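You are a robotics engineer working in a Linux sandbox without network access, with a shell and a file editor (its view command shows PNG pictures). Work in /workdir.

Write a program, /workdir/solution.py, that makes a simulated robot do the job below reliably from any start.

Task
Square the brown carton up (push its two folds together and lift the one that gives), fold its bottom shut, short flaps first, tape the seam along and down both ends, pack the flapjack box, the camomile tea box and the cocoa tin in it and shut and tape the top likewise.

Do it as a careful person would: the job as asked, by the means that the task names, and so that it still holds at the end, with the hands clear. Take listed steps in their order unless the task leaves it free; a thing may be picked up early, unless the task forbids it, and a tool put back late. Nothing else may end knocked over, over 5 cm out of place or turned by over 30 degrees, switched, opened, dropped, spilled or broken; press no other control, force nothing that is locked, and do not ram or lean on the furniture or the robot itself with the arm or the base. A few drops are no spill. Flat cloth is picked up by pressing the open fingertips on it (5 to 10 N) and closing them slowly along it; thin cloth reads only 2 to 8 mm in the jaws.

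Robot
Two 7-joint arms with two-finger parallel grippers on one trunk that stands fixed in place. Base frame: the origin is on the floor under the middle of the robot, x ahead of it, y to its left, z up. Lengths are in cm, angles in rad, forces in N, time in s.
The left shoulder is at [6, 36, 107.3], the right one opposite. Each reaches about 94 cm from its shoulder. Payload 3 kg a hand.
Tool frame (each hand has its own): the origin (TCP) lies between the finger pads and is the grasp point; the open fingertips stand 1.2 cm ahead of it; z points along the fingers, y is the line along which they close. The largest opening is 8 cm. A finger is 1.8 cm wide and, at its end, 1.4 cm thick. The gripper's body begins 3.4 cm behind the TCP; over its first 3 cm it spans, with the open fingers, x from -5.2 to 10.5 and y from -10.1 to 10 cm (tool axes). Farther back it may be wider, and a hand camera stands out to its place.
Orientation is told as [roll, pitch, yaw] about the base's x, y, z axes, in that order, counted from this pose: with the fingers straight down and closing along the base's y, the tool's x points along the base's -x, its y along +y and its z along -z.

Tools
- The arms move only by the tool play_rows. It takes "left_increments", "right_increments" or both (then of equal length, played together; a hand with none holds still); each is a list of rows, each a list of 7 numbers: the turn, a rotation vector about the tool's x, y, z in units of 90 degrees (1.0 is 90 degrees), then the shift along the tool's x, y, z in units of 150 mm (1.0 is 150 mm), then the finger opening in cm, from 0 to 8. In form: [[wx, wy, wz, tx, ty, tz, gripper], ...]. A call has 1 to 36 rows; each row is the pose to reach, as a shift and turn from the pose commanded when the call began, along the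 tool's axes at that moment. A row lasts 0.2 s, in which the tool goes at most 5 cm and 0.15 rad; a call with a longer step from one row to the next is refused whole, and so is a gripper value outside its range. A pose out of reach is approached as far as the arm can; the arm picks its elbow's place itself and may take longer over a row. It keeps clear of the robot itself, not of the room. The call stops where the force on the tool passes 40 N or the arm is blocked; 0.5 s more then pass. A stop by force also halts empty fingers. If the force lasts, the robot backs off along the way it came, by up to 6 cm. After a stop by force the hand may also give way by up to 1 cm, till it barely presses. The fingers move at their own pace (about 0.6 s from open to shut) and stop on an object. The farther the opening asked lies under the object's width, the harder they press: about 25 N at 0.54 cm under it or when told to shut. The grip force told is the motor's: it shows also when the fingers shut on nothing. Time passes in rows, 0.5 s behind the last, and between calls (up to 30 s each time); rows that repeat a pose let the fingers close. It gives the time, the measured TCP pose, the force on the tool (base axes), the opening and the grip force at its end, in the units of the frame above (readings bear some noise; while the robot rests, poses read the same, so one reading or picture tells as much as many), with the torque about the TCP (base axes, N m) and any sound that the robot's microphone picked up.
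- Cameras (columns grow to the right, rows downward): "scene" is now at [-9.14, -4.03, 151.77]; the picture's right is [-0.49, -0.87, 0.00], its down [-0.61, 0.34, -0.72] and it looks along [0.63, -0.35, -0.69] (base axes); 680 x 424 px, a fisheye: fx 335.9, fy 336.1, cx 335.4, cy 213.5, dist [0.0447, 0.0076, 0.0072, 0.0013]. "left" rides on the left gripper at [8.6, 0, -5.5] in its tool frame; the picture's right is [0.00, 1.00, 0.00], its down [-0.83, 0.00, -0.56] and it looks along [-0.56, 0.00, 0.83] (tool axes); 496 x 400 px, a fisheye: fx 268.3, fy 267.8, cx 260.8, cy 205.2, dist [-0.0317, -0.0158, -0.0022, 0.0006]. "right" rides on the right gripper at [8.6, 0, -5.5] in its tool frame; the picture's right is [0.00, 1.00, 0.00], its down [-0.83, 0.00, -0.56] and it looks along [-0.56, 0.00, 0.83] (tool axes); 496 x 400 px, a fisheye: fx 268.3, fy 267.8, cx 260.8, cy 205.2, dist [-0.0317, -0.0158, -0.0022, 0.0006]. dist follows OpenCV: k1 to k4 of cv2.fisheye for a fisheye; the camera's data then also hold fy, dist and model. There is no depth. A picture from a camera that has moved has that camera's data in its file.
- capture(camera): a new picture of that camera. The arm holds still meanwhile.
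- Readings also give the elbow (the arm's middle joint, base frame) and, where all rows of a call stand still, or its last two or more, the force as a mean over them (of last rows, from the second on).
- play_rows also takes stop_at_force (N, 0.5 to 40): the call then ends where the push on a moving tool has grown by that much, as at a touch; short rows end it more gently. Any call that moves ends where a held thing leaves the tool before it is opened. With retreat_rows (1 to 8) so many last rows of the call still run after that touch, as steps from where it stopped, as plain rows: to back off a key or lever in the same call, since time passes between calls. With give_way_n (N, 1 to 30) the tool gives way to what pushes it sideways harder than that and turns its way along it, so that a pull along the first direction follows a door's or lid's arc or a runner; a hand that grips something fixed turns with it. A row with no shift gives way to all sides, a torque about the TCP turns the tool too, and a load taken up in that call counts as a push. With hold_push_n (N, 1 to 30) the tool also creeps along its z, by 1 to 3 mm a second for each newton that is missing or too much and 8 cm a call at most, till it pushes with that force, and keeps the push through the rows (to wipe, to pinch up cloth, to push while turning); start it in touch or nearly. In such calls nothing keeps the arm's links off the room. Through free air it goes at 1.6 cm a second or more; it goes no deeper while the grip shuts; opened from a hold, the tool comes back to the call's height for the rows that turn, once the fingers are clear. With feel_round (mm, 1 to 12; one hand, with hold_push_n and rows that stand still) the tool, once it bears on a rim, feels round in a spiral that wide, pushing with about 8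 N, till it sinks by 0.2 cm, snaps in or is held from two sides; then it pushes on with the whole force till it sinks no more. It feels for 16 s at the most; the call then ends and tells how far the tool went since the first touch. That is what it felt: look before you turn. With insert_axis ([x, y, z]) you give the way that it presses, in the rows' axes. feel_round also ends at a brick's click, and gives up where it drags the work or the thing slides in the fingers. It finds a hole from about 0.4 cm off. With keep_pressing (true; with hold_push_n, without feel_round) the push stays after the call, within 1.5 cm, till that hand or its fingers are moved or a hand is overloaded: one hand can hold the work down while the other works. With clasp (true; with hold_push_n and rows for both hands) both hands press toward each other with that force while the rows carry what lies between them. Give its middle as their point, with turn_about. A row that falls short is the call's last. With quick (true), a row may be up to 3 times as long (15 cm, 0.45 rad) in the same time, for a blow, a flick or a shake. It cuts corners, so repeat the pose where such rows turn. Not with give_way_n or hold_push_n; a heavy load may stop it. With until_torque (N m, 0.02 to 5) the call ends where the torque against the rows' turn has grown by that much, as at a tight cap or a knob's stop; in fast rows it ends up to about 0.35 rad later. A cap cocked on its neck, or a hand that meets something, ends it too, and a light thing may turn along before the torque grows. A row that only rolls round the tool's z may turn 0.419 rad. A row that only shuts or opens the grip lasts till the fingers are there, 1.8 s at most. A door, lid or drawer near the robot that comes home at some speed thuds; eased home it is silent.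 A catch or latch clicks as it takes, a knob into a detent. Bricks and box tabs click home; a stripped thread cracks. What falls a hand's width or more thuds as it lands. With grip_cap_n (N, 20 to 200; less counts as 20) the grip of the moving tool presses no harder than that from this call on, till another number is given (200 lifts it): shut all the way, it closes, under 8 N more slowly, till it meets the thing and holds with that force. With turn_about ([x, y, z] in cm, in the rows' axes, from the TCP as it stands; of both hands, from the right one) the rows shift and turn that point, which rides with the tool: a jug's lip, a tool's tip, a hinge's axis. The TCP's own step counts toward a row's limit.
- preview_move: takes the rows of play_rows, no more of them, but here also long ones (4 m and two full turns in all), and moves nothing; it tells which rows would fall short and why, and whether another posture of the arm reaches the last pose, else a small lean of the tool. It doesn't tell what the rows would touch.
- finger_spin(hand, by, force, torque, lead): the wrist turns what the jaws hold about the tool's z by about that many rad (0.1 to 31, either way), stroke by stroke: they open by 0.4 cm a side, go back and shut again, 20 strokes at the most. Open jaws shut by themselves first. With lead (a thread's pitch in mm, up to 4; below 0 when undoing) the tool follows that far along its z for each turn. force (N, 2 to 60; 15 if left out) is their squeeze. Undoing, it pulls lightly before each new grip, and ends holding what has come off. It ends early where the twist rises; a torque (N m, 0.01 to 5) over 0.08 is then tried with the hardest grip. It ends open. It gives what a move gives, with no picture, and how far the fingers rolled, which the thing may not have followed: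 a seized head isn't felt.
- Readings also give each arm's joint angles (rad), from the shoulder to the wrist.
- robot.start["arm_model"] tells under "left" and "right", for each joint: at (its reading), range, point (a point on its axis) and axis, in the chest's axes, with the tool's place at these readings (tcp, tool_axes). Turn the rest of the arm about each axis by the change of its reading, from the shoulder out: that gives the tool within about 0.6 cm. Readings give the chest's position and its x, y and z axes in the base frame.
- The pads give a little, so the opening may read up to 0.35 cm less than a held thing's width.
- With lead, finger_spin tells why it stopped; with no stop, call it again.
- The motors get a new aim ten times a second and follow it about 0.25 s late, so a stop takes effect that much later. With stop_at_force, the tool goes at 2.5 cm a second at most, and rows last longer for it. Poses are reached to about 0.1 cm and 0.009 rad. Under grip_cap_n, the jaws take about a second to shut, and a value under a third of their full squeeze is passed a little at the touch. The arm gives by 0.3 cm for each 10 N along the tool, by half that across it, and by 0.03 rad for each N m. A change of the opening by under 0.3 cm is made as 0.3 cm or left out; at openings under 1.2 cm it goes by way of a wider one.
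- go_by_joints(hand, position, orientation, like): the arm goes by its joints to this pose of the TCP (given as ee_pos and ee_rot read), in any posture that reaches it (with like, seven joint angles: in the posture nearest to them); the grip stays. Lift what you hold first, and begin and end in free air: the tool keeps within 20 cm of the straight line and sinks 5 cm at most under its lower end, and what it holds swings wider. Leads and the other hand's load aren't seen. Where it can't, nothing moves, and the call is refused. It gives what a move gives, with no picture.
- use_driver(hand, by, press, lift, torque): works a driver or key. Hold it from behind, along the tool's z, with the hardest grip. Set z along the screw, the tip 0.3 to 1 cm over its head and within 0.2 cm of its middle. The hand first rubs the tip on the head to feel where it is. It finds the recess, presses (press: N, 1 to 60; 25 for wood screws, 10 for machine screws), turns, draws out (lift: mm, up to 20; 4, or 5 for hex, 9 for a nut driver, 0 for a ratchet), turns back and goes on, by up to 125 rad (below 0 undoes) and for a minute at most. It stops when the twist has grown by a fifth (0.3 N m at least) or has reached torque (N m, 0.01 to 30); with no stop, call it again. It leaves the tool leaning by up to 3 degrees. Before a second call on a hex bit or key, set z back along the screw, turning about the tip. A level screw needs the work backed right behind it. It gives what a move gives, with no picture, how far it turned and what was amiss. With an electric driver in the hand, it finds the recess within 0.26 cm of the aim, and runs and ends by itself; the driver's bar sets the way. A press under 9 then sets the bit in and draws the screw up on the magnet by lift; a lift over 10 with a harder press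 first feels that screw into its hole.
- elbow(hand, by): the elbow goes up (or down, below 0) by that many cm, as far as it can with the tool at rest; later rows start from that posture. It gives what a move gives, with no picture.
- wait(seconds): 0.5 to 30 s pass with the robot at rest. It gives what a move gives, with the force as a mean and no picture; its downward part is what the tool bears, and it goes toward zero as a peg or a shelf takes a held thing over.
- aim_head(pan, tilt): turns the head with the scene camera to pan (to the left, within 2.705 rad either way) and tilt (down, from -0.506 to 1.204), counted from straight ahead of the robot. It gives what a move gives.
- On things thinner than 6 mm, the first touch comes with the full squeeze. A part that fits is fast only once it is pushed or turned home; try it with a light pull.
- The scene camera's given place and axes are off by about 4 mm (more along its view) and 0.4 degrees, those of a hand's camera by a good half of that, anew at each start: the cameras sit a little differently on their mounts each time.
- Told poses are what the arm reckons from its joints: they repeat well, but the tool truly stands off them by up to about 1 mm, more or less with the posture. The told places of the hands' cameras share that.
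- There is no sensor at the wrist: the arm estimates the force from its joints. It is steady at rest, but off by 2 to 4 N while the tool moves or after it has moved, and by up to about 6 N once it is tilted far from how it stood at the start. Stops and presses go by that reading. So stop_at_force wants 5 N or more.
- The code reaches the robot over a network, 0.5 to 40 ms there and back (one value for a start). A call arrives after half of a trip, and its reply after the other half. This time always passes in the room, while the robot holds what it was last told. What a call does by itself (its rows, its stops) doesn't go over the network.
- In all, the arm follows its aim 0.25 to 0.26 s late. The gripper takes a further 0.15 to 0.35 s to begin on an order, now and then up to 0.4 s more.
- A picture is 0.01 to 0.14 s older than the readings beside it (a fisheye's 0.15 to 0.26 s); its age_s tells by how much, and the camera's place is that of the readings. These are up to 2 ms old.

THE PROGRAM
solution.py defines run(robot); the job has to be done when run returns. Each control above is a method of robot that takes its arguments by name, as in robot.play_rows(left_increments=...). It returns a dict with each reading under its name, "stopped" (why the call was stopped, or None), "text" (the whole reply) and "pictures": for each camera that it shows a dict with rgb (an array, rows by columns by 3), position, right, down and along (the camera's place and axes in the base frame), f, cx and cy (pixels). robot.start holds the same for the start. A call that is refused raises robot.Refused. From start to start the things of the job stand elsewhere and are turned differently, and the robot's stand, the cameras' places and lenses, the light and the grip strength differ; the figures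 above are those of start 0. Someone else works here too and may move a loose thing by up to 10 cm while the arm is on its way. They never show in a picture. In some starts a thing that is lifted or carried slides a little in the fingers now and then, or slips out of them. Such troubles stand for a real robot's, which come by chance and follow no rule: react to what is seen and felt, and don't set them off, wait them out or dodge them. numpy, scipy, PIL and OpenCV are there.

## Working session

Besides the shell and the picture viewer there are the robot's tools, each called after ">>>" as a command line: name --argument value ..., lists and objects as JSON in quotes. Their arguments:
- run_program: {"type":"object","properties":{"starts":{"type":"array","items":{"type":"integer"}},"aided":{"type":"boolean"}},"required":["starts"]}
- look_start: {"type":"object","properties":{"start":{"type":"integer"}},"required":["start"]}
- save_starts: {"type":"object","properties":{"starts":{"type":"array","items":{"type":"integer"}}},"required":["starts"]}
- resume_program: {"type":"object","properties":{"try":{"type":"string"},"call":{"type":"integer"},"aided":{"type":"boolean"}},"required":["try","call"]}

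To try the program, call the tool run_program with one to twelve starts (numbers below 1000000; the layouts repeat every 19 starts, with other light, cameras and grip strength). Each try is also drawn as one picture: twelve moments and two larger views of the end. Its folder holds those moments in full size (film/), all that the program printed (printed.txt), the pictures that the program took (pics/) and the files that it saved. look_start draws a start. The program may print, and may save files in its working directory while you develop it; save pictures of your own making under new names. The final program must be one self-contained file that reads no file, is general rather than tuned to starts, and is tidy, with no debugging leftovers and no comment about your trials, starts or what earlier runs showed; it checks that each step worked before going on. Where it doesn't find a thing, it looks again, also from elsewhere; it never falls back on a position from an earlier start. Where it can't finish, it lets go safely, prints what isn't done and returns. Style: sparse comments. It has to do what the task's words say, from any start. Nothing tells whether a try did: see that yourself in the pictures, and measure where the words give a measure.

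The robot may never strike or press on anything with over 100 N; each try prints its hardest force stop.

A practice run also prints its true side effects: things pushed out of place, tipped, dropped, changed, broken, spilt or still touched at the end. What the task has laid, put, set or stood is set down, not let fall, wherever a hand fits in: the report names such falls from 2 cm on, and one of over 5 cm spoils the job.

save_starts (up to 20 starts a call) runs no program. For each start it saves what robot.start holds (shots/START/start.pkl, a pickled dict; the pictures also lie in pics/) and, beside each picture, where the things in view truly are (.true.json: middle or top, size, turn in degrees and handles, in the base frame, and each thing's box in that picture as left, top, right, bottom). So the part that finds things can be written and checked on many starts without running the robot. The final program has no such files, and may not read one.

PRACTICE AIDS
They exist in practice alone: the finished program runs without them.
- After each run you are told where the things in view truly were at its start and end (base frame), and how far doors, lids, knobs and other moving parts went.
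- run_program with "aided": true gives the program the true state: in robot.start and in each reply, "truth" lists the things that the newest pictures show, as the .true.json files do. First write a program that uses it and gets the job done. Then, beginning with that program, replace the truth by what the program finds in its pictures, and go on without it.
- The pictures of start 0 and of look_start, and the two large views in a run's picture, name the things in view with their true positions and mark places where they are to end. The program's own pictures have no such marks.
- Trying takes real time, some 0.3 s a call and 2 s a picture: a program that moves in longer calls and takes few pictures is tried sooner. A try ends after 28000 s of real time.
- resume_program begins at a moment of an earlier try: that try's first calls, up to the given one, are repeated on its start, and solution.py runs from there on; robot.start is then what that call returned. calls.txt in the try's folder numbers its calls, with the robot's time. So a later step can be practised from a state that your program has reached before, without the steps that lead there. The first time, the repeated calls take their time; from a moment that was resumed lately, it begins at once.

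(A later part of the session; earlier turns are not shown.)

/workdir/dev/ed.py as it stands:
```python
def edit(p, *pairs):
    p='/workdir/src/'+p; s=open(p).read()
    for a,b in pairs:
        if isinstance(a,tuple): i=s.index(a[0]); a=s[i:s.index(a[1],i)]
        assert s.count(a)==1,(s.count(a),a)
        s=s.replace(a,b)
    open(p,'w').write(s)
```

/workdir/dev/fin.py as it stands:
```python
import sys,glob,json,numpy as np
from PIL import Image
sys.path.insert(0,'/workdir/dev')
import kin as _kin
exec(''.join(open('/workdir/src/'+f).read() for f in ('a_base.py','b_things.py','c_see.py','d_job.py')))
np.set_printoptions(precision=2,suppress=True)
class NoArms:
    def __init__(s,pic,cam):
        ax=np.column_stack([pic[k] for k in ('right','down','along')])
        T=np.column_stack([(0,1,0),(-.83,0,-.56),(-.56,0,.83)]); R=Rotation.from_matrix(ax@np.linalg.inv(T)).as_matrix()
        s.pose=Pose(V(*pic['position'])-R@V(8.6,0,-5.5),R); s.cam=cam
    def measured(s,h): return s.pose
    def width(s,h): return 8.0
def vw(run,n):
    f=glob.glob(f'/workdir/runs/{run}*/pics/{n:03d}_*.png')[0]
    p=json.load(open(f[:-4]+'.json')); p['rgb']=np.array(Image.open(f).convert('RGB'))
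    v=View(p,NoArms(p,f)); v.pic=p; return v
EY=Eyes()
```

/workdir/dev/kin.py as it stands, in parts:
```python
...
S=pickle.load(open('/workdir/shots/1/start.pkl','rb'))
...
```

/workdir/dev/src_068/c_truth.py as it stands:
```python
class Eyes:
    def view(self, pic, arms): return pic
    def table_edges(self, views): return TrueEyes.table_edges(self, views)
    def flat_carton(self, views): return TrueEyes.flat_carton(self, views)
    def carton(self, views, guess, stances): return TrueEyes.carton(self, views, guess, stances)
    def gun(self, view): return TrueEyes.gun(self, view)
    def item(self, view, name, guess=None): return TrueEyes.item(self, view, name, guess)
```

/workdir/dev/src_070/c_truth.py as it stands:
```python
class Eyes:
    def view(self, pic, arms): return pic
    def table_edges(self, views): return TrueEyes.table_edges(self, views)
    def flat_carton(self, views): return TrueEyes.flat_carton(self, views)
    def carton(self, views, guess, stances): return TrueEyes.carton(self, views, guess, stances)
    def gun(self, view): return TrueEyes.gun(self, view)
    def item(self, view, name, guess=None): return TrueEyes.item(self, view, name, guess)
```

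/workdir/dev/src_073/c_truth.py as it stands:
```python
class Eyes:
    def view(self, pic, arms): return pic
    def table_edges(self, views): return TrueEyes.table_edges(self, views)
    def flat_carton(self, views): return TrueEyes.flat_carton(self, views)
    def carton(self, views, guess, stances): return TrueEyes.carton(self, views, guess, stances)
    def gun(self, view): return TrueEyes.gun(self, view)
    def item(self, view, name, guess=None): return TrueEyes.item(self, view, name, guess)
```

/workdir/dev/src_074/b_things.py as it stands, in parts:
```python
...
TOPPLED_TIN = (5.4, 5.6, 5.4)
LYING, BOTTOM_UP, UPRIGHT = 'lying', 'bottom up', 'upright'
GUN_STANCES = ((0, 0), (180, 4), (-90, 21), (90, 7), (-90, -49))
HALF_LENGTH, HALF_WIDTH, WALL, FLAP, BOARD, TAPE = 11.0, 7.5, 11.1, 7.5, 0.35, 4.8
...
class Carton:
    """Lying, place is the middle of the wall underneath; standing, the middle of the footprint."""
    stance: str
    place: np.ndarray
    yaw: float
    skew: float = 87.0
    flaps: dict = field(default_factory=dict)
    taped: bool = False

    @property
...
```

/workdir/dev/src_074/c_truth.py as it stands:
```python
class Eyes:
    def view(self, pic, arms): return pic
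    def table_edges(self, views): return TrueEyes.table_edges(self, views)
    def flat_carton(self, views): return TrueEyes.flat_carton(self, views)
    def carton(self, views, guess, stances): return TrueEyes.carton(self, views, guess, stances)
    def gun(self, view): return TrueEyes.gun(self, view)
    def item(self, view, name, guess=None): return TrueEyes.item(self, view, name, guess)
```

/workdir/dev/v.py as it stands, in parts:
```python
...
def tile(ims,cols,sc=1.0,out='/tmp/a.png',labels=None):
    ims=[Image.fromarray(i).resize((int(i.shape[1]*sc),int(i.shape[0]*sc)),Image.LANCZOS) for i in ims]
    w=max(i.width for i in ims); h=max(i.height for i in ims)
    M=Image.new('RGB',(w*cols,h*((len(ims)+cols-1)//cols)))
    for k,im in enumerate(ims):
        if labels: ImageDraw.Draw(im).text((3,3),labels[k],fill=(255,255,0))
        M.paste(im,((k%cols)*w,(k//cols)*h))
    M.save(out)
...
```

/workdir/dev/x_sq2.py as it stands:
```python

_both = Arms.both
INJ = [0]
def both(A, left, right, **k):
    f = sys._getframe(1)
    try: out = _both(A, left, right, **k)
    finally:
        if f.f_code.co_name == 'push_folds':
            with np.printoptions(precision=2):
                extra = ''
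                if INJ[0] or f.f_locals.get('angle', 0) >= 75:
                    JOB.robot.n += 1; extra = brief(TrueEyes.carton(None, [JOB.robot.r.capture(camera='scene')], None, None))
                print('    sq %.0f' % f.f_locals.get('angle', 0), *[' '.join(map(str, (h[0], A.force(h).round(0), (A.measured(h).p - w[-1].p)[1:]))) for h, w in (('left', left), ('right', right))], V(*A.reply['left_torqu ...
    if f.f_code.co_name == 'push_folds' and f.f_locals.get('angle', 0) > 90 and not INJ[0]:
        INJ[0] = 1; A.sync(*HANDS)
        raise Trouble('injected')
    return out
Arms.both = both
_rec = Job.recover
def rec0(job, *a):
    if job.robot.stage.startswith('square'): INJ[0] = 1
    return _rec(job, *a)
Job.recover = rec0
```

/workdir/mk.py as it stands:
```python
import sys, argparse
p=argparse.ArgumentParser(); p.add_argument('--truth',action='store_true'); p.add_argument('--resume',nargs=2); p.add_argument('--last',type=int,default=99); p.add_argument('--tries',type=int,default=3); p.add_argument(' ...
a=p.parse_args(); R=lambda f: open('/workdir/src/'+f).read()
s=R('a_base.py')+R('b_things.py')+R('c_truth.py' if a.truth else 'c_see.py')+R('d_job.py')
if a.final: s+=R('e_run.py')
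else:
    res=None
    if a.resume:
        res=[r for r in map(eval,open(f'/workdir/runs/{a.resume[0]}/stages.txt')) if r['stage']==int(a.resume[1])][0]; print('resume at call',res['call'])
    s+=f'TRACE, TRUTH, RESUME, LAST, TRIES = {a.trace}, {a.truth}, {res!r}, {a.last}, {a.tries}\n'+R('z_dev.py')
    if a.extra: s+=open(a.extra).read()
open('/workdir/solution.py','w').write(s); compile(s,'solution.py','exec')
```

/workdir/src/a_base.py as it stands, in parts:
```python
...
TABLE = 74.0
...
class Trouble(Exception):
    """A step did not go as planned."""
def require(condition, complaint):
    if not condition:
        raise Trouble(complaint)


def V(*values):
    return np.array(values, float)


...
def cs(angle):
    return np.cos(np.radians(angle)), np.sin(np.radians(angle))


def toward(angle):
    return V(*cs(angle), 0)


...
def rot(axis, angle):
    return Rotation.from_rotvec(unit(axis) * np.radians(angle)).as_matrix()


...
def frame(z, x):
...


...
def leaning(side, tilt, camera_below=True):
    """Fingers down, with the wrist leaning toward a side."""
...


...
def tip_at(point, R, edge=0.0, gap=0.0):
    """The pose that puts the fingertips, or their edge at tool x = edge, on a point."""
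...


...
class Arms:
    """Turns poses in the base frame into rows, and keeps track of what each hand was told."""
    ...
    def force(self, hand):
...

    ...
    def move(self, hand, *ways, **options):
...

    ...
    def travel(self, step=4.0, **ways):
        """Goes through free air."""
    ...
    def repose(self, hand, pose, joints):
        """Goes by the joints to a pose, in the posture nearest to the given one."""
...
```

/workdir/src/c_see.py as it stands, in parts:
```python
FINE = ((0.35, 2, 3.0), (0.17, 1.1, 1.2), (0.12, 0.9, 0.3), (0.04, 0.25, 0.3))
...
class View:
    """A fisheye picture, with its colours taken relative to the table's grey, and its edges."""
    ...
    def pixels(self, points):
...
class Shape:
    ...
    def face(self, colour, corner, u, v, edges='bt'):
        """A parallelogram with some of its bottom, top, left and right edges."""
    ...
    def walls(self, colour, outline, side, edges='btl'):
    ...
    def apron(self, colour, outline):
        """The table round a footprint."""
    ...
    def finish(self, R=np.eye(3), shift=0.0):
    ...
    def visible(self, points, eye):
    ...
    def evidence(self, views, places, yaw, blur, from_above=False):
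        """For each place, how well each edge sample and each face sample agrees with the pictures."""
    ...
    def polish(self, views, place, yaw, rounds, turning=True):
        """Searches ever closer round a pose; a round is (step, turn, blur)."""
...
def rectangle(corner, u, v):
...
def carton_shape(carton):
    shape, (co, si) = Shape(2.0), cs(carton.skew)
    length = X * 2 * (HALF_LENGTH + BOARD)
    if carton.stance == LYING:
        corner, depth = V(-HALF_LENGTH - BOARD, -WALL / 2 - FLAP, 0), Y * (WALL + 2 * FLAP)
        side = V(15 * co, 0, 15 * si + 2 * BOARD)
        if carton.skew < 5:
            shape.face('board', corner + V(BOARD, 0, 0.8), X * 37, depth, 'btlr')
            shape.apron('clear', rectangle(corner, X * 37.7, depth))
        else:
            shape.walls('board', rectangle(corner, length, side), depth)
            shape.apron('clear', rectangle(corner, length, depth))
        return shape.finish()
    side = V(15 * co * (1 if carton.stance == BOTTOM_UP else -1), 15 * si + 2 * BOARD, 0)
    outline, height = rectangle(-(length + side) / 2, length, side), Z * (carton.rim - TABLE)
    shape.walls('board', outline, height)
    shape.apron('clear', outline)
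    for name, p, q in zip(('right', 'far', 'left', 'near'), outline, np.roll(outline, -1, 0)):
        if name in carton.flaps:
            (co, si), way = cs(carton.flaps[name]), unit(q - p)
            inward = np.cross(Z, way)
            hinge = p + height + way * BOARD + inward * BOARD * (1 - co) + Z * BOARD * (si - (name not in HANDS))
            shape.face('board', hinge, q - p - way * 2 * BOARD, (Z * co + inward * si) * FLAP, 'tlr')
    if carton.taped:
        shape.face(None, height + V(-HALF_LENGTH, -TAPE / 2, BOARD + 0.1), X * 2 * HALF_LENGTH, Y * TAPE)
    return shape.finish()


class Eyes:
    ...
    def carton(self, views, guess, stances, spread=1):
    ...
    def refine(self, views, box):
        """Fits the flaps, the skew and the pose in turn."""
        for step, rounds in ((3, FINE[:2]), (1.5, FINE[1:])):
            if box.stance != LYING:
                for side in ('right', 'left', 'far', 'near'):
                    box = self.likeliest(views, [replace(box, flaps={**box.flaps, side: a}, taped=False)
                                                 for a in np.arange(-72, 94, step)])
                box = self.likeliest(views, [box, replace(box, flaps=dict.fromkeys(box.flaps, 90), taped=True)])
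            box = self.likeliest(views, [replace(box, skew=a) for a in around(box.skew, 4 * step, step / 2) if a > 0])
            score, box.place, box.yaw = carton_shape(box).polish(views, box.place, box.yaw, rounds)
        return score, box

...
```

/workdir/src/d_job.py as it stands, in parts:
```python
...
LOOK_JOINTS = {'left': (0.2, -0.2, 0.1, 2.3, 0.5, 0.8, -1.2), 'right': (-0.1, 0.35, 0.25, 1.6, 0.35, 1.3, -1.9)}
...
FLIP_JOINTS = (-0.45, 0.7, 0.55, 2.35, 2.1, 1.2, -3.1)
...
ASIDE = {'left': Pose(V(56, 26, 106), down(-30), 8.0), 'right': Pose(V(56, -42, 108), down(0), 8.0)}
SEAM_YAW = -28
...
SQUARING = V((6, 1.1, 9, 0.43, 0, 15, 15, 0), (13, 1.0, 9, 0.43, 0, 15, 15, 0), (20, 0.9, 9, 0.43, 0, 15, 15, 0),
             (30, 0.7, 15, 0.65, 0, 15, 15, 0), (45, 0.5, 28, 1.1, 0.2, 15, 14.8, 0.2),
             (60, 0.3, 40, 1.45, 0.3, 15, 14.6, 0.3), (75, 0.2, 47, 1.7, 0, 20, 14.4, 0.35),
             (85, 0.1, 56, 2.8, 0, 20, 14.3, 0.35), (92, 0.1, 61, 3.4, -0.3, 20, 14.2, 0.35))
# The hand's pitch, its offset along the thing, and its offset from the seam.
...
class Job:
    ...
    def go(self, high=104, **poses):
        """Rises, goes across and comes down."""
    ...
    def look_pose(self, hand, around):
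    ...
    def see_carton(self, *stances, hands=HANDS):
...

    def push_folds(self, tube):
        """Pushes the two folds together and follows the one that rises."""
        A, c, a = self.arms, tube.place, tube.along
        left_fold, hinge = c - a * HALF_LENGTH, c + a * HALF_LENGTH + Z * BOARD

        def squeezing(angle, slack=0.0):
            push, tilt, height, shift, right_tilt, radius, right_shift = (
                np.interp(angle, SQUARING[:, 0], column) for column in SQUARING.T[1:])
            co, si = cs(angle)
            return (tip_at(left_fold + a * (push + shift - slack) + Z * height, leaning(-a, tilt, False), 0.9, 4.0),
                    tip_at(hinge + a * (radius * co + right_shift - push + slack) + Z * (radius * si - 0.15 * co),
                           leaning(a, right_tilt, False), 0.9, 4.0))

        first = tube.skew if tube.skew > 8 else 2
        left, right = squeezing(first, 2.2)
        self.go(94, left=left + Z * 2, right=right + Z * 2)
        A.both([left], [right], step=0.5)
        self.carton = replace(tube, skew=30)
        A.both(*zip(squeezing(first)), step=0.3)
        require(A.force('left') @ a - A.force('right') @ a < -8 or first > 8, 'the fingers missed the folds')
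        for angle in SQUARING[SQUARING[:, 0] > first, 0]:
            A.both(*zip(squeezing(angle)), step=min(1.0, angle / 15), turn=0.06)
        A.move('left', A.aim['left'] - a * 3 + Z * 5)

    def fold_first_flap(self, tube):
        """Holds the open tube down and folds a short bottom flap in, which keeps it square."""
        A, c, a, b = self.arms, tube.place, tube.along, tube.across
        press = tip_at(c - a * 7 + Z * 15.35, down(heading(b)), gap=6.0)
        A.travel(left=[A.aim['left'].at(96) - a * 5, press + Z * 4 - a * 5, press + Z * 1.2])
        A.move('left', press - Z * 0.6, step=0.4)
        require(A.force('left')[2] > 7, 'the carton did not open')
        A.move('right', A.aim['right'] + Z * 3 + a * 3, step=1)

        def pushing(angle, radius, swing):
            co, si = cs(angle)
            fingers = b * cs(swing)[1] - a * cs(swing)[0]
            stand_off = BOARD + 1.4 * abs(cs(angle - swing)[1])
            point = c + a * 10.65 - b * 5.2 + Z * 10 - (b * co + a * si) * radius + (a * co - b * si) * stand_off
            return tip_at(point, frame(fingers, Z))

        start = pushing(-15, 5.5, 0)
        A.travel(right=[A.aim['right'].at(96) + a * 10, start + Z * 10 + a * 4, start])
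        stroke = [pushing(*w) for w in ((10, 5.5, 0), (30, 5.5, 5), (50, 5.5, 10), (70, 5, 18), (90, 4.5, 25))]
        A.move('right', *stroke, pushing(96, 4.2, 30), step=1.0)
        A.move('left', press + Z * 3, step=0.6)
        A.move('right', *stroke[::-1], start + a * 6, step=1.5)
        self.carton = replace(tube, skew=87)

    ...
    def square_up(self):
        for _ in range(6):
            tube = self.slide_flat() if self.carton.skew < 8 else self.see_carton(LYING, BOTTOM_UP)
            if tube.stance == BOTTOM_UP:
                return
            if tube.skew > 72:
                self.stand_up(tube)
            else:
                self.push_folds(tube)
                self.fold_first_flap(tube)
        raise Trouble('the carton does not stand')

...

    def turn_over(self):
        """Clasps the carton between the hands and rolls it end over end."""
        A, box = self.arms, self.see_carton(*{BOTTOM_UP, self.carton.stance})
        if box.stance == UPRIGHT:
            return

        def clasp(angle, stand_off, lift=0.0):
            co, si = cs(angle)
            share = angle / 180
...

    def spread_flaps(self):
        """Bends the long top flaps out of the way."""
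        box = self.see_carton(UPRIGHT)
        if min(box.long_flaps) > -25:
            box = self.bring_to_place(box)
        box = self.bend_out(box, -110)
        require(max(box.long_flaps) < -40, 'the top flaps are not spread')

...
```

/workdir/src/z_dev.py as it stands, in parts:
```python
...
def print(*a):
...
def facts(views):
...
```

View /tmp/a.png

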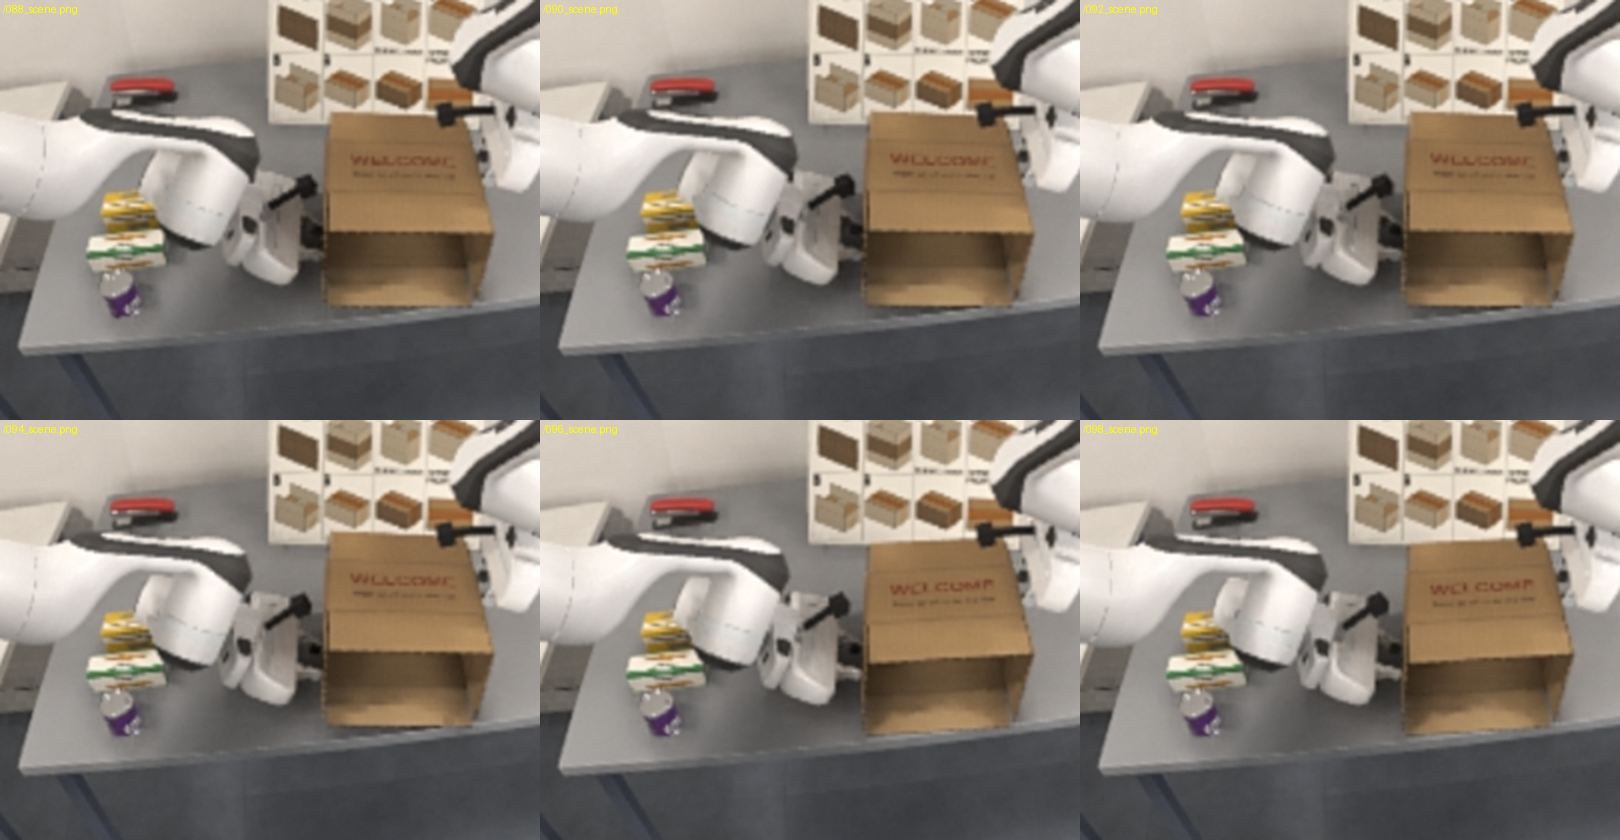

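```bash
cd /workdir; cp -r src dev/src_099
python - <<'EOF'
exec(open('dev/ed.py').read())
edit('d_job.py',
("(85, 0.1, 56, 2.8, 0, 20, 14.3, 0.35), (92, 0.1, 61, 3.4, -0.3, 20, 14.2, 0.35))",
 "(81, 0.1, 52, 2.2, -0.8, 20, 14.35, 0.35), (92, 0.1, 61, 3.4, -1, 20, 14.2, 0.35))"),
(("    def push_folds(self, tube):", "    def fold_first_flap(self, tube):"),
'''    def push_folds(self, tube):
        """Pushes the two folds together and follows the one that rises."""
        A = self.arms

        def squeezing(angle, slack=0.0):
            push, tilt, height, shift, right_tilt, radius, right_shift = (
                np.interp(angle, SQUARING[:, 0], column) for column in SQUARING.T[1:])
            a, (co, si) = tube.along, cs(angle)
            left_fold, hinge = tube.place - a * HALF_LENGTH, tube.place + a * HALF_LENGTH + Z * BOARD
            return (tip_at(left_fold + a * (push + shift - slack) + Z * height, leaning(-a, tilt, False), 0.9, 4.0),
                    tip_at(hinge + a * (radius * co + right_shift - push + slack) + Z * (radius * si - 0.15 * co),
                           leaning(a, right_tilt, False), 0.9, 4.0))

        def catches(angle):
            A.both(*zip(squeezing(angle, 2.2)), step=0.5)
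            A.both(*zip(squeezing(angle)), step=0.3)
            return (A.force('right') - A.force('left')) @ tube.along > 13

        # A fold that stands off the table has to be felt for, or it slides up the finger.
        tries = tube.skew + V(0.7, 2, -0.6, 3.3, -1.9) if tube.skew > 8 else [2]
        left, right = squeezing(tries[0], 2.2)
        self.go(94, left=left + Z * 2, right=right + Z * 2)
        self.carton = replace(tube, skew=30)
        first = next(filter(catches, tries), None)
        require(first, 'the fingers missed the folds')
        if first > 8:
            self.carton = tube = replace(self.carton, place=V(66, -7, TABLE), yaw=-94)
            A.both(*zip(squeezing(first)), step=0.8, turn=0.03)
        for angle in SQUARING[SQUARING[:, 0] > first, 0]:
            A.both(*zip(squeezing(angle)), step=min(1.0, angle / 15), turn=0.06)
        A.move('left', A.aim['left'] - tube.along * 3 + Z * 5)
        return tube

'''),
('''                self.push_folds(tube)
                self.fold_first_flap(tube)
''','''                self.fold_first_flap(self.push_folds(tube))
'''),
(("    def turn_over(self):", "    def spread_flaps(self):"),
'''    def roll_over(self, box):
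        """Clasps the carton between the hands and rolls it end over end."""
        A, first = self.arms, 90 * (box.stance == ON_END)

        def clasp(angle, stand_off, lift=0.0):
            co, si = cs(angle)
            share = max(0, angle - first) / (180 - first)
            t = toward(box.yaw + (SEAM_YAW - box.yaw) * share + 90)
            height = max(11.5 * co, -7.35 * co) + 11.35 * si + lift
            middle = box.place + (self.work - box.place) * share + Z * height
            pivot = leaning(rot(Z, 12 * (1 - share) * (box.yaw < SEAM_YAW - 4)) @ t, 60)
            return (tip_at(middle + t * (7.85 + stand_off), pivot, -0.9),
                    tip_at(middle - t * (7.85 + stand_off), frame(t, -Z) @ rot(Z, angle), gap=8.0))

        def play(*states, **options):
            pairs = [clasp(*state) for state in states]
            A.both([p[0] for p in pairs], [p[1] for p in pairs], **options)

        left, right = clasp(first, 2.5)
        self.go(right=ASIDE['right'])
        A.repose('right', clasp(0, 12.5, 14)[1], FLIP_JOINTS)
        A.both([left + Z * 12, left], [clasp(first, 4.5, 2)[1], right], step=3)
        play((first, 0.5), (first, -0.35), step=0.5)
        require(A.force('left') @ box.across > 3 and A.force('right') @ box.across < -3, 'the carton is not clasped')
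        self.carton = Carton(UPRIGHT, self.work, SEAM_YAW)
        play((first, -0.35, 1.8), step=0.6)
        play(*[(angle, -0.35, 1.8) for angle in range(first + 5, 181, 5)])
        play((180, -0.35), step=0.4)
        play((180, 3), step=1)
        left, right = clasp(180, 6)
        A.travel(left=[left + Z * 22], right=[right + Z * 22 - self.carton.across * 6])
        A.repose('right', self.look_pose('right', self.work), LOOK_JOINTS['right'])

    def turn_over(self):
        box = self.see_carton(*[BOTTOM_UP] if self.carton.stance == BOTTOM_UP else [BOTTOM_UP, ON_END, UPRIGHT])
        for _ in range(3):
            if box.stance == UPRIGHT:
                return
            self.roll_over(box)
            box = self.see_carton(ON_END, UPRIGHT)
        require(box.stance == UPRIGHT, 'the carton does not turn over')

'''))
edit('b_things.py',
("LYING, BOTTOM_UP, UPRIGHT = 'lying', 'bottom up', 'upright'", "LYING, BOTTOM_UP, ON_END, UPRIGHT = 'lying', 'bottom up', 'on end', 'upright'"),
('''"""Lying, place is the middle of the wall underneath; standing, the middle of the footprint."""''',
 '''"""Place is the middle of the wall underneath if it is lying, and else about the middle of the footprint."""'''))
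edit('c_see.py',
('''    side = V(15 * co * (1 if carton.stance == BOTTOM_UP else -1), 15 * si + 2 * BOARD, 0)
''','''    if carton.stance == ON_END:
        corner, depth, side = V(-11.5, -HALF_WIDTH - BOARD, 0), X * 18.85, Y * 2 * (HALF_WIDTH + BOARD)
        shape.walls('board', rectangle(corner, side, Z * length[0]), depth)
        shape.face('board', corner + depth, side, Z * length[0], '')
        shape.apron('clear', rectangle(corner, depth, side))
        return shape.finish()
    side = V(15 * co * (1 if carton.stance == BOTTOM_UP else -1), 15 * si + 2 * BOARD, 0)
'''),
("            if box.stance != LYING:\n                for side in", "            if box.stance in (BOTTOM_UP, UPRIGHT):\n                for side in"))
EOF
cat > dev/t_end.py <<'EOF'
exec(open('/workdir/dev/fin.py').read())
import re,time
from multiprocessing import Pool
_b=best; S=[0]
def best(f):
    o=_b(f); S[0]=o[0]; return o
def one(a):
    run,n=a
    V2=[vw(run,n),vw(run,n+1)]; g=Carton(UPRIGHT,V(62,-3,TABLE),-28); out=[]
    for st in (BOTTOM_UP,ON_END,UPRIGHT):
        t=time.time(); c=EY.carton(V2,g,[st]); out.append('%s %.2f %s'%(st,S[0],'' if not c else '(%.1f,%.1f) %.1f'%(*c.place[:2],c.yaw)))
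    return run,n,out
jobs=[('099_start112',308),('099_start112',323),('099_start112',346),('099_start112',368)]
for s in (111,113,115,116,117,118,119,120,121,122):
    run=f'099_start{s}'; L=[l.split() for l in open(f'/workdir/runs/{run}/calls.txt')]
    # the roll is the only play_rows over 7.5 s between two go_by_joints
    J=[i for i,l in enumerate(L) if l[3]=='go_by_joints']
    i=next(j for j,k in zip(J,J[1:]) if k-j==8 and float(L[j+3][1])-float(L[j+2][1])>7)
    k=sum(l[3]=='capture' for l in L[:i])
    fs=sorted(f for f in glob.glob(f'/workdir/runs/{run}/pics/*.png') if '/000_' not in f)
    jobs+=[(run,int(fs[k-2].split('/')[-1][:3])),(run,int(fs[k].split('/')[-1][:3]))]
for r in Pool(4).imap(one,jobs): print(*r)
EOF
nproc; time python dev/t_end.py
```

```text
2
099_start112 308 ['bottom up 1.18 (63.3,-3.3) -33.2', 'on end 0.71 ', 'upright 1.10 (63.4,-3.3) -33.0']
099_start112 323 ['bottom up 0.07 ', 'on end 0.28 ', 'upright 0.06 ']
099_start112 346 ['bottom up 0.01 ', 'on end 0.27 ', 'upright 0.07 ']
099_start112 368 ['bottom up 0.11 ', 'on end 0.28 ', 'upright 0.08 ']
099_start111 277 ['bottom up 1.27 (62.7,-3.5) -31.1', 'on end 0.70 ', 'upright 1.09 (62.8,-3.7) -31.2']
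099_start111 293 ['bottom up 1.19 (62.0,-3.4) -28.1', 'on end 0.65 ', 'upright 1.21 (62.0,-3.3) -28.6']
099_start113 266 ['bottom up 1.14 (62.2,-2.1) -33.2', 'on end 0.64 ', 'upright 1.01 (62.2,-2.1) -33.0']
099_start113 281 ['bottom up 1.00 (62.4,-3.1) -28.6', 'on end 0.53 ', 'upright 1.12 (62.3,-3.3) -28.4']
099_start115 253 ['bottom up 1.19 (64.0,-3.1) -34.4', 'on end 0.67 ', 'upright 1.08 (64.1,-3.2) -34.1']
099_start115 269 ['bottom up 1.16 (62.0,-3.0) -28.9', 'on end 0.64 ', 'upright 1.22 (62.0,-2.8) -28.6']
099_start116 272 ['bottom up 1.27 (63.3,-3.5) -34.5', 'on end 0.71 ', 'upright 1.12 (63.3,-3.7) -34.4']
099_start116 288 ['bottom up 1.20 (61.4,-2.9) -27.6', 'on end 0.63 ', 'upright 1.27 (61.3,-2.6) -28.2']
099_start117 286 ['bottom up 1.14 (63.2,-3.2) -35.2', 'on end 0.65 ', 'upright 1.06 (63.2,-3.1) -34.6']
099_start117 301 ['bottom up 1.06 (61.9,-2.9) -28.6', 'on end 0.56 ', 'upright 1.16 (61.9,-2.8) -28.7']
099_start118 311 ['bottom up 1.13 (63.1,-2.9) -34.8', 'on end 0.67 ', 'upright 1.07 (63.1,-2.9) -33.9']
099_start118 326 ['bottom up 1.11 (61.7,-2.8) -28.9', 'on end 0.65 ', 'upright 1.21 (61.7,-2.9) -28.9']
099_start119 280 ['bottom up 1.22 (63.2,-3.2) -33.2', 'on end 0.69 ', 'upright 1.08 (63.3,-3.3) -32.4']
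099_start119 295 ['bottom up 1.15 (62.0,-2.9) -27.4', 'on end 0.62 ', 'upright 1.22 (62.0,-2.9) -28.0']
099_start120 281 ['bottom up 1.13 (62.2,-3.2) -34.6', 'on end 0.64 ', 'upright 1.07 (62.2,-3.2) -34.3']
099_start120 297 ['bottom up 1.07 (63.1,-3.8) -29.8', 'on end 0.60 ', 'upright 1.19 (63.0,-3.7) -29.1']
099_start121 273 ['bottom up 1.13 (63.0,-3.3) -33.0', 'on end 0.63 ', 'upright 1.08 (63.0,-3.4) -32.6']
099_start121 289 ['bottom up 1.08 (61.8,-2.8) -29.3', 'on end 0.62 ', 'upright 1.21 (61.8,-2.8) -29.8']
099_start122 265 ['bottom up 1.09 (63.5,-3.4) -34.8', 'on end 0.68 ', 'upright 1.11 (63.4,-3.4) -34.1']
099_start122 280 ['bottom up 1.08 (62.5,-3.1) -28.6', 'on end 0.63 ', 'upright 1.21 (62.6,-3.3) -29.3']
real	1m40.287s
user	3m16.987s
sys	0m0.676s
```

```bash
cd /workdir; cat > dev/t_end2.py <<'EOF'
exec(open('/workdir/dev/fin.py').read())
from v import tile
V2=[vw('099_start112',323),vw('099_start112',324)]
sh=carton_shape(Carton(ON_END,None,0)); ims=[]
sc,p,y=sh.polish(V2,V(64.3,-4.6,74),-27,FINE); print(sc,p,y)
e,c=sh.evidence(V2,p[None],y,1.2); print(e.mean(),c.mean())
for v in V2:
    print(v.tint)
    im=v.pic['rgb'].copy(); R=rot(Z,y); P=sh.edges[sh.visible(sh.edges[:,0],(v.position-p)@R)][:,0]@R.T+p
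    for q in v.pixels(P): cv2.circle(im,tuple(map(int,q)),1,(0,255,0),-1)
    ims+=[im[::-1,::-1].copy(),np.dstack([((v.colours['board']+1)*127).astype('u1')]*3)[::-1,::-1].copy()]
tile(ims,2,1.3)
EOF
python dev/t_end2.py
```

```text
0.28108380403941713 [63.99 -3.82 74.  ] -27.85
0.4008696376666671 0.03230503316319317
[ 0.21  0.   -0.34]
[ 0.02  0.   -0.04]
```

View /tmp/a.png

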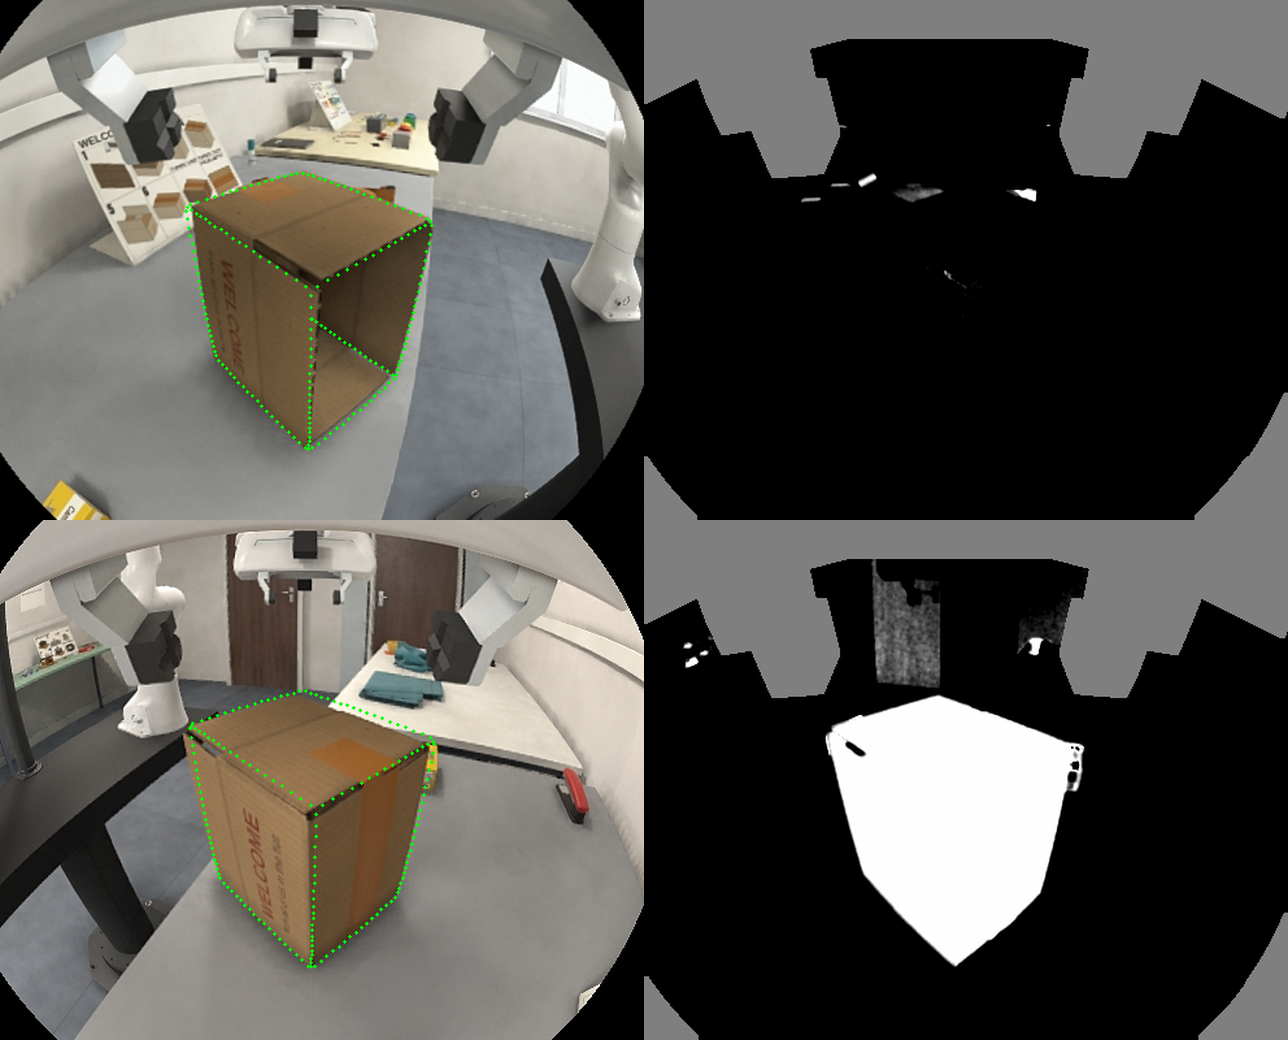

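```bash
cd /workdir; python - <<'EOF'
exec(open('dev/ed.py').read())
edit('c_see.py',
(("    if carton.stance == ON_END:", "    side = V(15 * co * (1 if carton.stance == BOTTOM_UP"),
'''    if carton.stance == ON_END:
        depth, side, up = X * 18.85, Y * 2 * (HALF_WIDTH + BOARD), V(0, -co, si) * length[0]
        corner = V(-11.5, -(side + up)[1] / 2, 0)
        shape.walls('board', rectangle(corner, side, up), depth)
        shape.face('board', corner + depth, side, up, '')
        shape.apron('clear', rectangle(corner, depth, side))
        return shape.finish()
'''))
edit('d_job.py',("play((first, -0.35, 1.8), step=0.6)","play((first, -0.35, 2.5), step=0.7)"),("(angle, -0.35, 1.8) for","(angle, -0.35, 2.5) for"))
s=open('dev/fin.py').read()
s=s.replace("v=View(p,NoArms(p,f)); v.pic=p; return v","k=(run,'left' in f)\n    if n>5 and k not in TINT: TINT[k]=vw(run,4 if k[1] else 5).tint\n    v=View(p,NoArms(p,f),TINT.get(k)); v.pic=p; return v\nTINT={}")
open('dev/fin.py','w').write(s)
s=open('dev/t_end.py').read().replace("'(%.1f,%.1f) %.1f'%(*c.place[:2],c.yaw)","'(%.1f,%.1f) %.1f sk%.0f'%(*c.place[:2],c.yaw,c.skew)").replace("(111,113,115,116,117,118,119,120,121,122)","(111,113,115,116,122)").replace('Pool(4)','Pool(2)')
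open('dev/t_end.py','w').write(s)
EOF
time python dev/t_end.py; grep -h "grip right 0.3" -A1 runs/090*/log.txt | grep "bottom up" | head -0; for d in runs/090_start*; do sed -n '/== 4/,/== 5/p' $d/log.txt | grep carton | tail -1 | cut -c1-150; done
```

```text
099_start112 308 ['bottom up 1.18 (63.3,-3.3) -33.2 sk91', 'on end 0.66 ', 'upright 1.10 (63.4,-3.3) -33.0 sk93']
099_start112 323 ['bottom up 0.65 ', 'on end 1.38 (63.9,-4.2) -27.1 sk87', 'upright 0.75 ']
099_start112 346 ['bottom up 0.71 ', 'on end 1.38 (63.9,-4.2) -27.9 sk87', 'upright 0.77 ']
099_start112 368 ['bottom up 0.73 ', 'on end 1.40 (63.9,-4.2) -28.0 sk87', 'upright 0.80 ']
099_start111 277 ['bottom up 1.27 (62.7,-3.5) -31.1 sk91', 'on end 0.67 ', 'upright 1.09 (62.8,-3.7) -31.2 sk91']
099_start111 293 ['bottom up 1.19 (62.0,-3.4) -28.1 sk94', 'on end 0.68 ', 'upright 1.21 (62.0,-3.3) -28.6 sk85']
099_start113 266 ['bottom up 1.14 (62.2,-2.1) -33.2 sk90', 'on end 0.56 ', 'upright 1.01 (62.2,-2.1) -33.0 sk91']
099_start113 281 ['bottom up 1.00 (62.4,-3.1) -28.6 sk92', 'on end 0.57 ', 'upright 1.12 (62.3,-3.3) -28.4 sk87']
099_start115 253 ['bottom up 1.19 (64.0,-3.1) -34.4 sk88', 'on end 0.65 ', 'upright 1.08 (64.1,-3.2) -34.1 sk93']
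099_start115 269 ['bottom up 1.16 (62.0,-3.0) -28.9 sk93', 'on end 0.66 ', 'upright 1.22 (62.0,-2.8) -28.6 sk88']
099_start116 272 ['bottom up 1.27 (63.3,-3.5) -34.5 sk90', 'on end 0.66 ', 'upright 1.12 (63.3,-3.7) -34.4 sk90']
099_start116 288 ['bottom up 1.20 (61.4,-2.9) -27.6 sk92', 'on end 0.67 ', 'upright 1.27 (61.3,-2.6) -28.2 sk87']
099_start122 265 ['bottom up 1.09 (63.5,-3.4) -34.8 sk89', 'on end 0.67 ', 'upright 1.11 (63.4,-3.4) -34.1 sk93']
099_start122 280 ['bottom up 1.08 (62.5,-3.1) -28.6 sk95', 'on end 0.64 ', 'upright 1.21 (62.6,-3.3) -29.3 sk86']
  232 carton 1.16 bottom up (63.7,-4.2) -32.3 sk90 r90 l90 f90 n90 TAPED  | true bottom up (63.9,-4.0) -32.0 sk87 r90 l90 n90 f90 4s
  231 carton 1.07 bottom up (63.6,-3.7) -34.4 sk91 r90 l90 f90 n90 TAPED  | true bottom up (63.5,-3.8) -32.0 sk88 r90 l90 n90 f90 4s
  238 carton 1.19 bottom up (63.8,-3.2) -35.4 sk89 r90 l90 f90 n90 TAPED  | true bottom up (63.6,-3.2) -34.0 sk87 r90 l90 n90 f90 4s
  239 carton 1.20 bottom up (63.6,-3.1) -35.3 sk88 r90 l90 f90 n90 TAPED  | true bottom up (63.6,-3.1) -34.0 sk88 r90 l90 n90 f90 4s
  232 carton 1.14 bottom up (63.5,-4.3) -33.6 sk88 r90 l90 f90 n90 TAPED  | true bottom up (63.7,-4.3) -33.0 sk88 r90 l90 n90 f90 4s
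  224 carton 1.11 bottom up (63.5,-3.6) -35.6 sk88 r90 l90 f90 n90 TAPED  | true bottom up (63.7,-3.4) -35.0 sk87 r90 l90 n90 f90 4s
  224 carton 1.15 bottom up (63.9,-3.6) -34.6 sk91 r90 l90 f90 n90 TAPED  | true bottom up (63.8,-3.5) -34.0 sk88 r90 l90 n90 f90 4s
  214 carton 1.18 bottom up (64.2,-2.8) -32.4 sk90 r90 l90 f90 n90 TAPED  | true bottom up (64.5,-2.9) -32.0 sk87 r90 l90 n90 f90 4s
  231 carton 1.10 bottom up (64.1,-3.5) -36.0 sk88 r90 l90 f90 n90 TAPED  | true bottom up (64.2,-3.6) -33.0 sk87 r90 l90 n90 f90 4s
  231 carton 1.18 bottom up (63.9,-3.3) -34.5 sk90 r90 l90 f90 n90 TAPED  | true bottom up (63.8,-3.3) -34.0 sk87 r90 l90 n90 f90 4s
  240 carton 1.24 bottom up (63.4,-3.4) -34.2 sk88 r90 l90 f90 n90 TAPED  | true bottom up (63.7,-3.3) -33.0 sk87 r90 l90 n90 f90 4s
  224 carton 1.19 bottom up (64.2,-3.3) -35.1 sk89 r90 l90 f90 n90 TAPED  | true bottom up (64.2,-3.5) -33.0 sk87 r90 l90 n90 f90 4s
real	0m53.394s
user	1m45.055s
sys	0m0.514s
```

```bash
cd /workdir; cat dev/x_sq2.py > dev/x_sq3.py; python - <<'EOF'
s=open('dev/x_sq3.py').read()
s=s.replace("if f.f_code.co_name == 'push_folds':\n            with","if f.f_code.co_name in ('push_folds', 'catches'):\n            with")
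s+='''
_b2 = Arms.both
END = [0]
def both2(A, left, right, **k):
    f = sys._getframe(1)
    if f.f_code.co_name == 'play' and len(left) > 10:
        first = f.f_back.f_locals['first']; clasp = f.f_back.f_locals['clasp']
        inject = not first and not END[0] and int(JOB.robot.start['left_ee_pos'][0] * 100) % 3
        for i in range(0, 18 if inject else len(left), 9):
            A.play({'left': left[i:i + 9], 'right': right[i:i + 9]})
            JOB.robot.n += 1; T = facts([JOB.robot.r.capture(camera='scene')]); c = T.get('brown carton', {})
            w = [T[n]['centre'] for n in ('left wall', 'right wall') if n in T]
            print('    roll', first + 5 * i + 45, A.force('left'), A.force('right'), c.get('centre'), c.get('tilt'), w)
        if inject:
            END[0] = 1
            for st in ((90, -0.35), (90, 3)):
                l, r = clasp(*st); A.play({'left': [l], 'right': [r]}, step=0.5)
            raise Trouble('injected on end')
        return
    return _both(A, left, right, **k) if f.f_code.co_name not in ('push_folds', 'catches') else SQ(A, f, left, right, **k)
'''
s=s.replace("def both(A, left, right, **k):\n    f = sys._getframe(1)\n","def SQ(A, f, left, right, **k):\n").replace("Arms.both = both\n","").replace("_b2 = Arms.both\n","")
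s+="Arms.both = both2\n"
open('dev/x_sq3.py','w').write(s)
EOF
python mk.py --last 5 --extra dev/x_sq3.py
```

```text
(no output)
```

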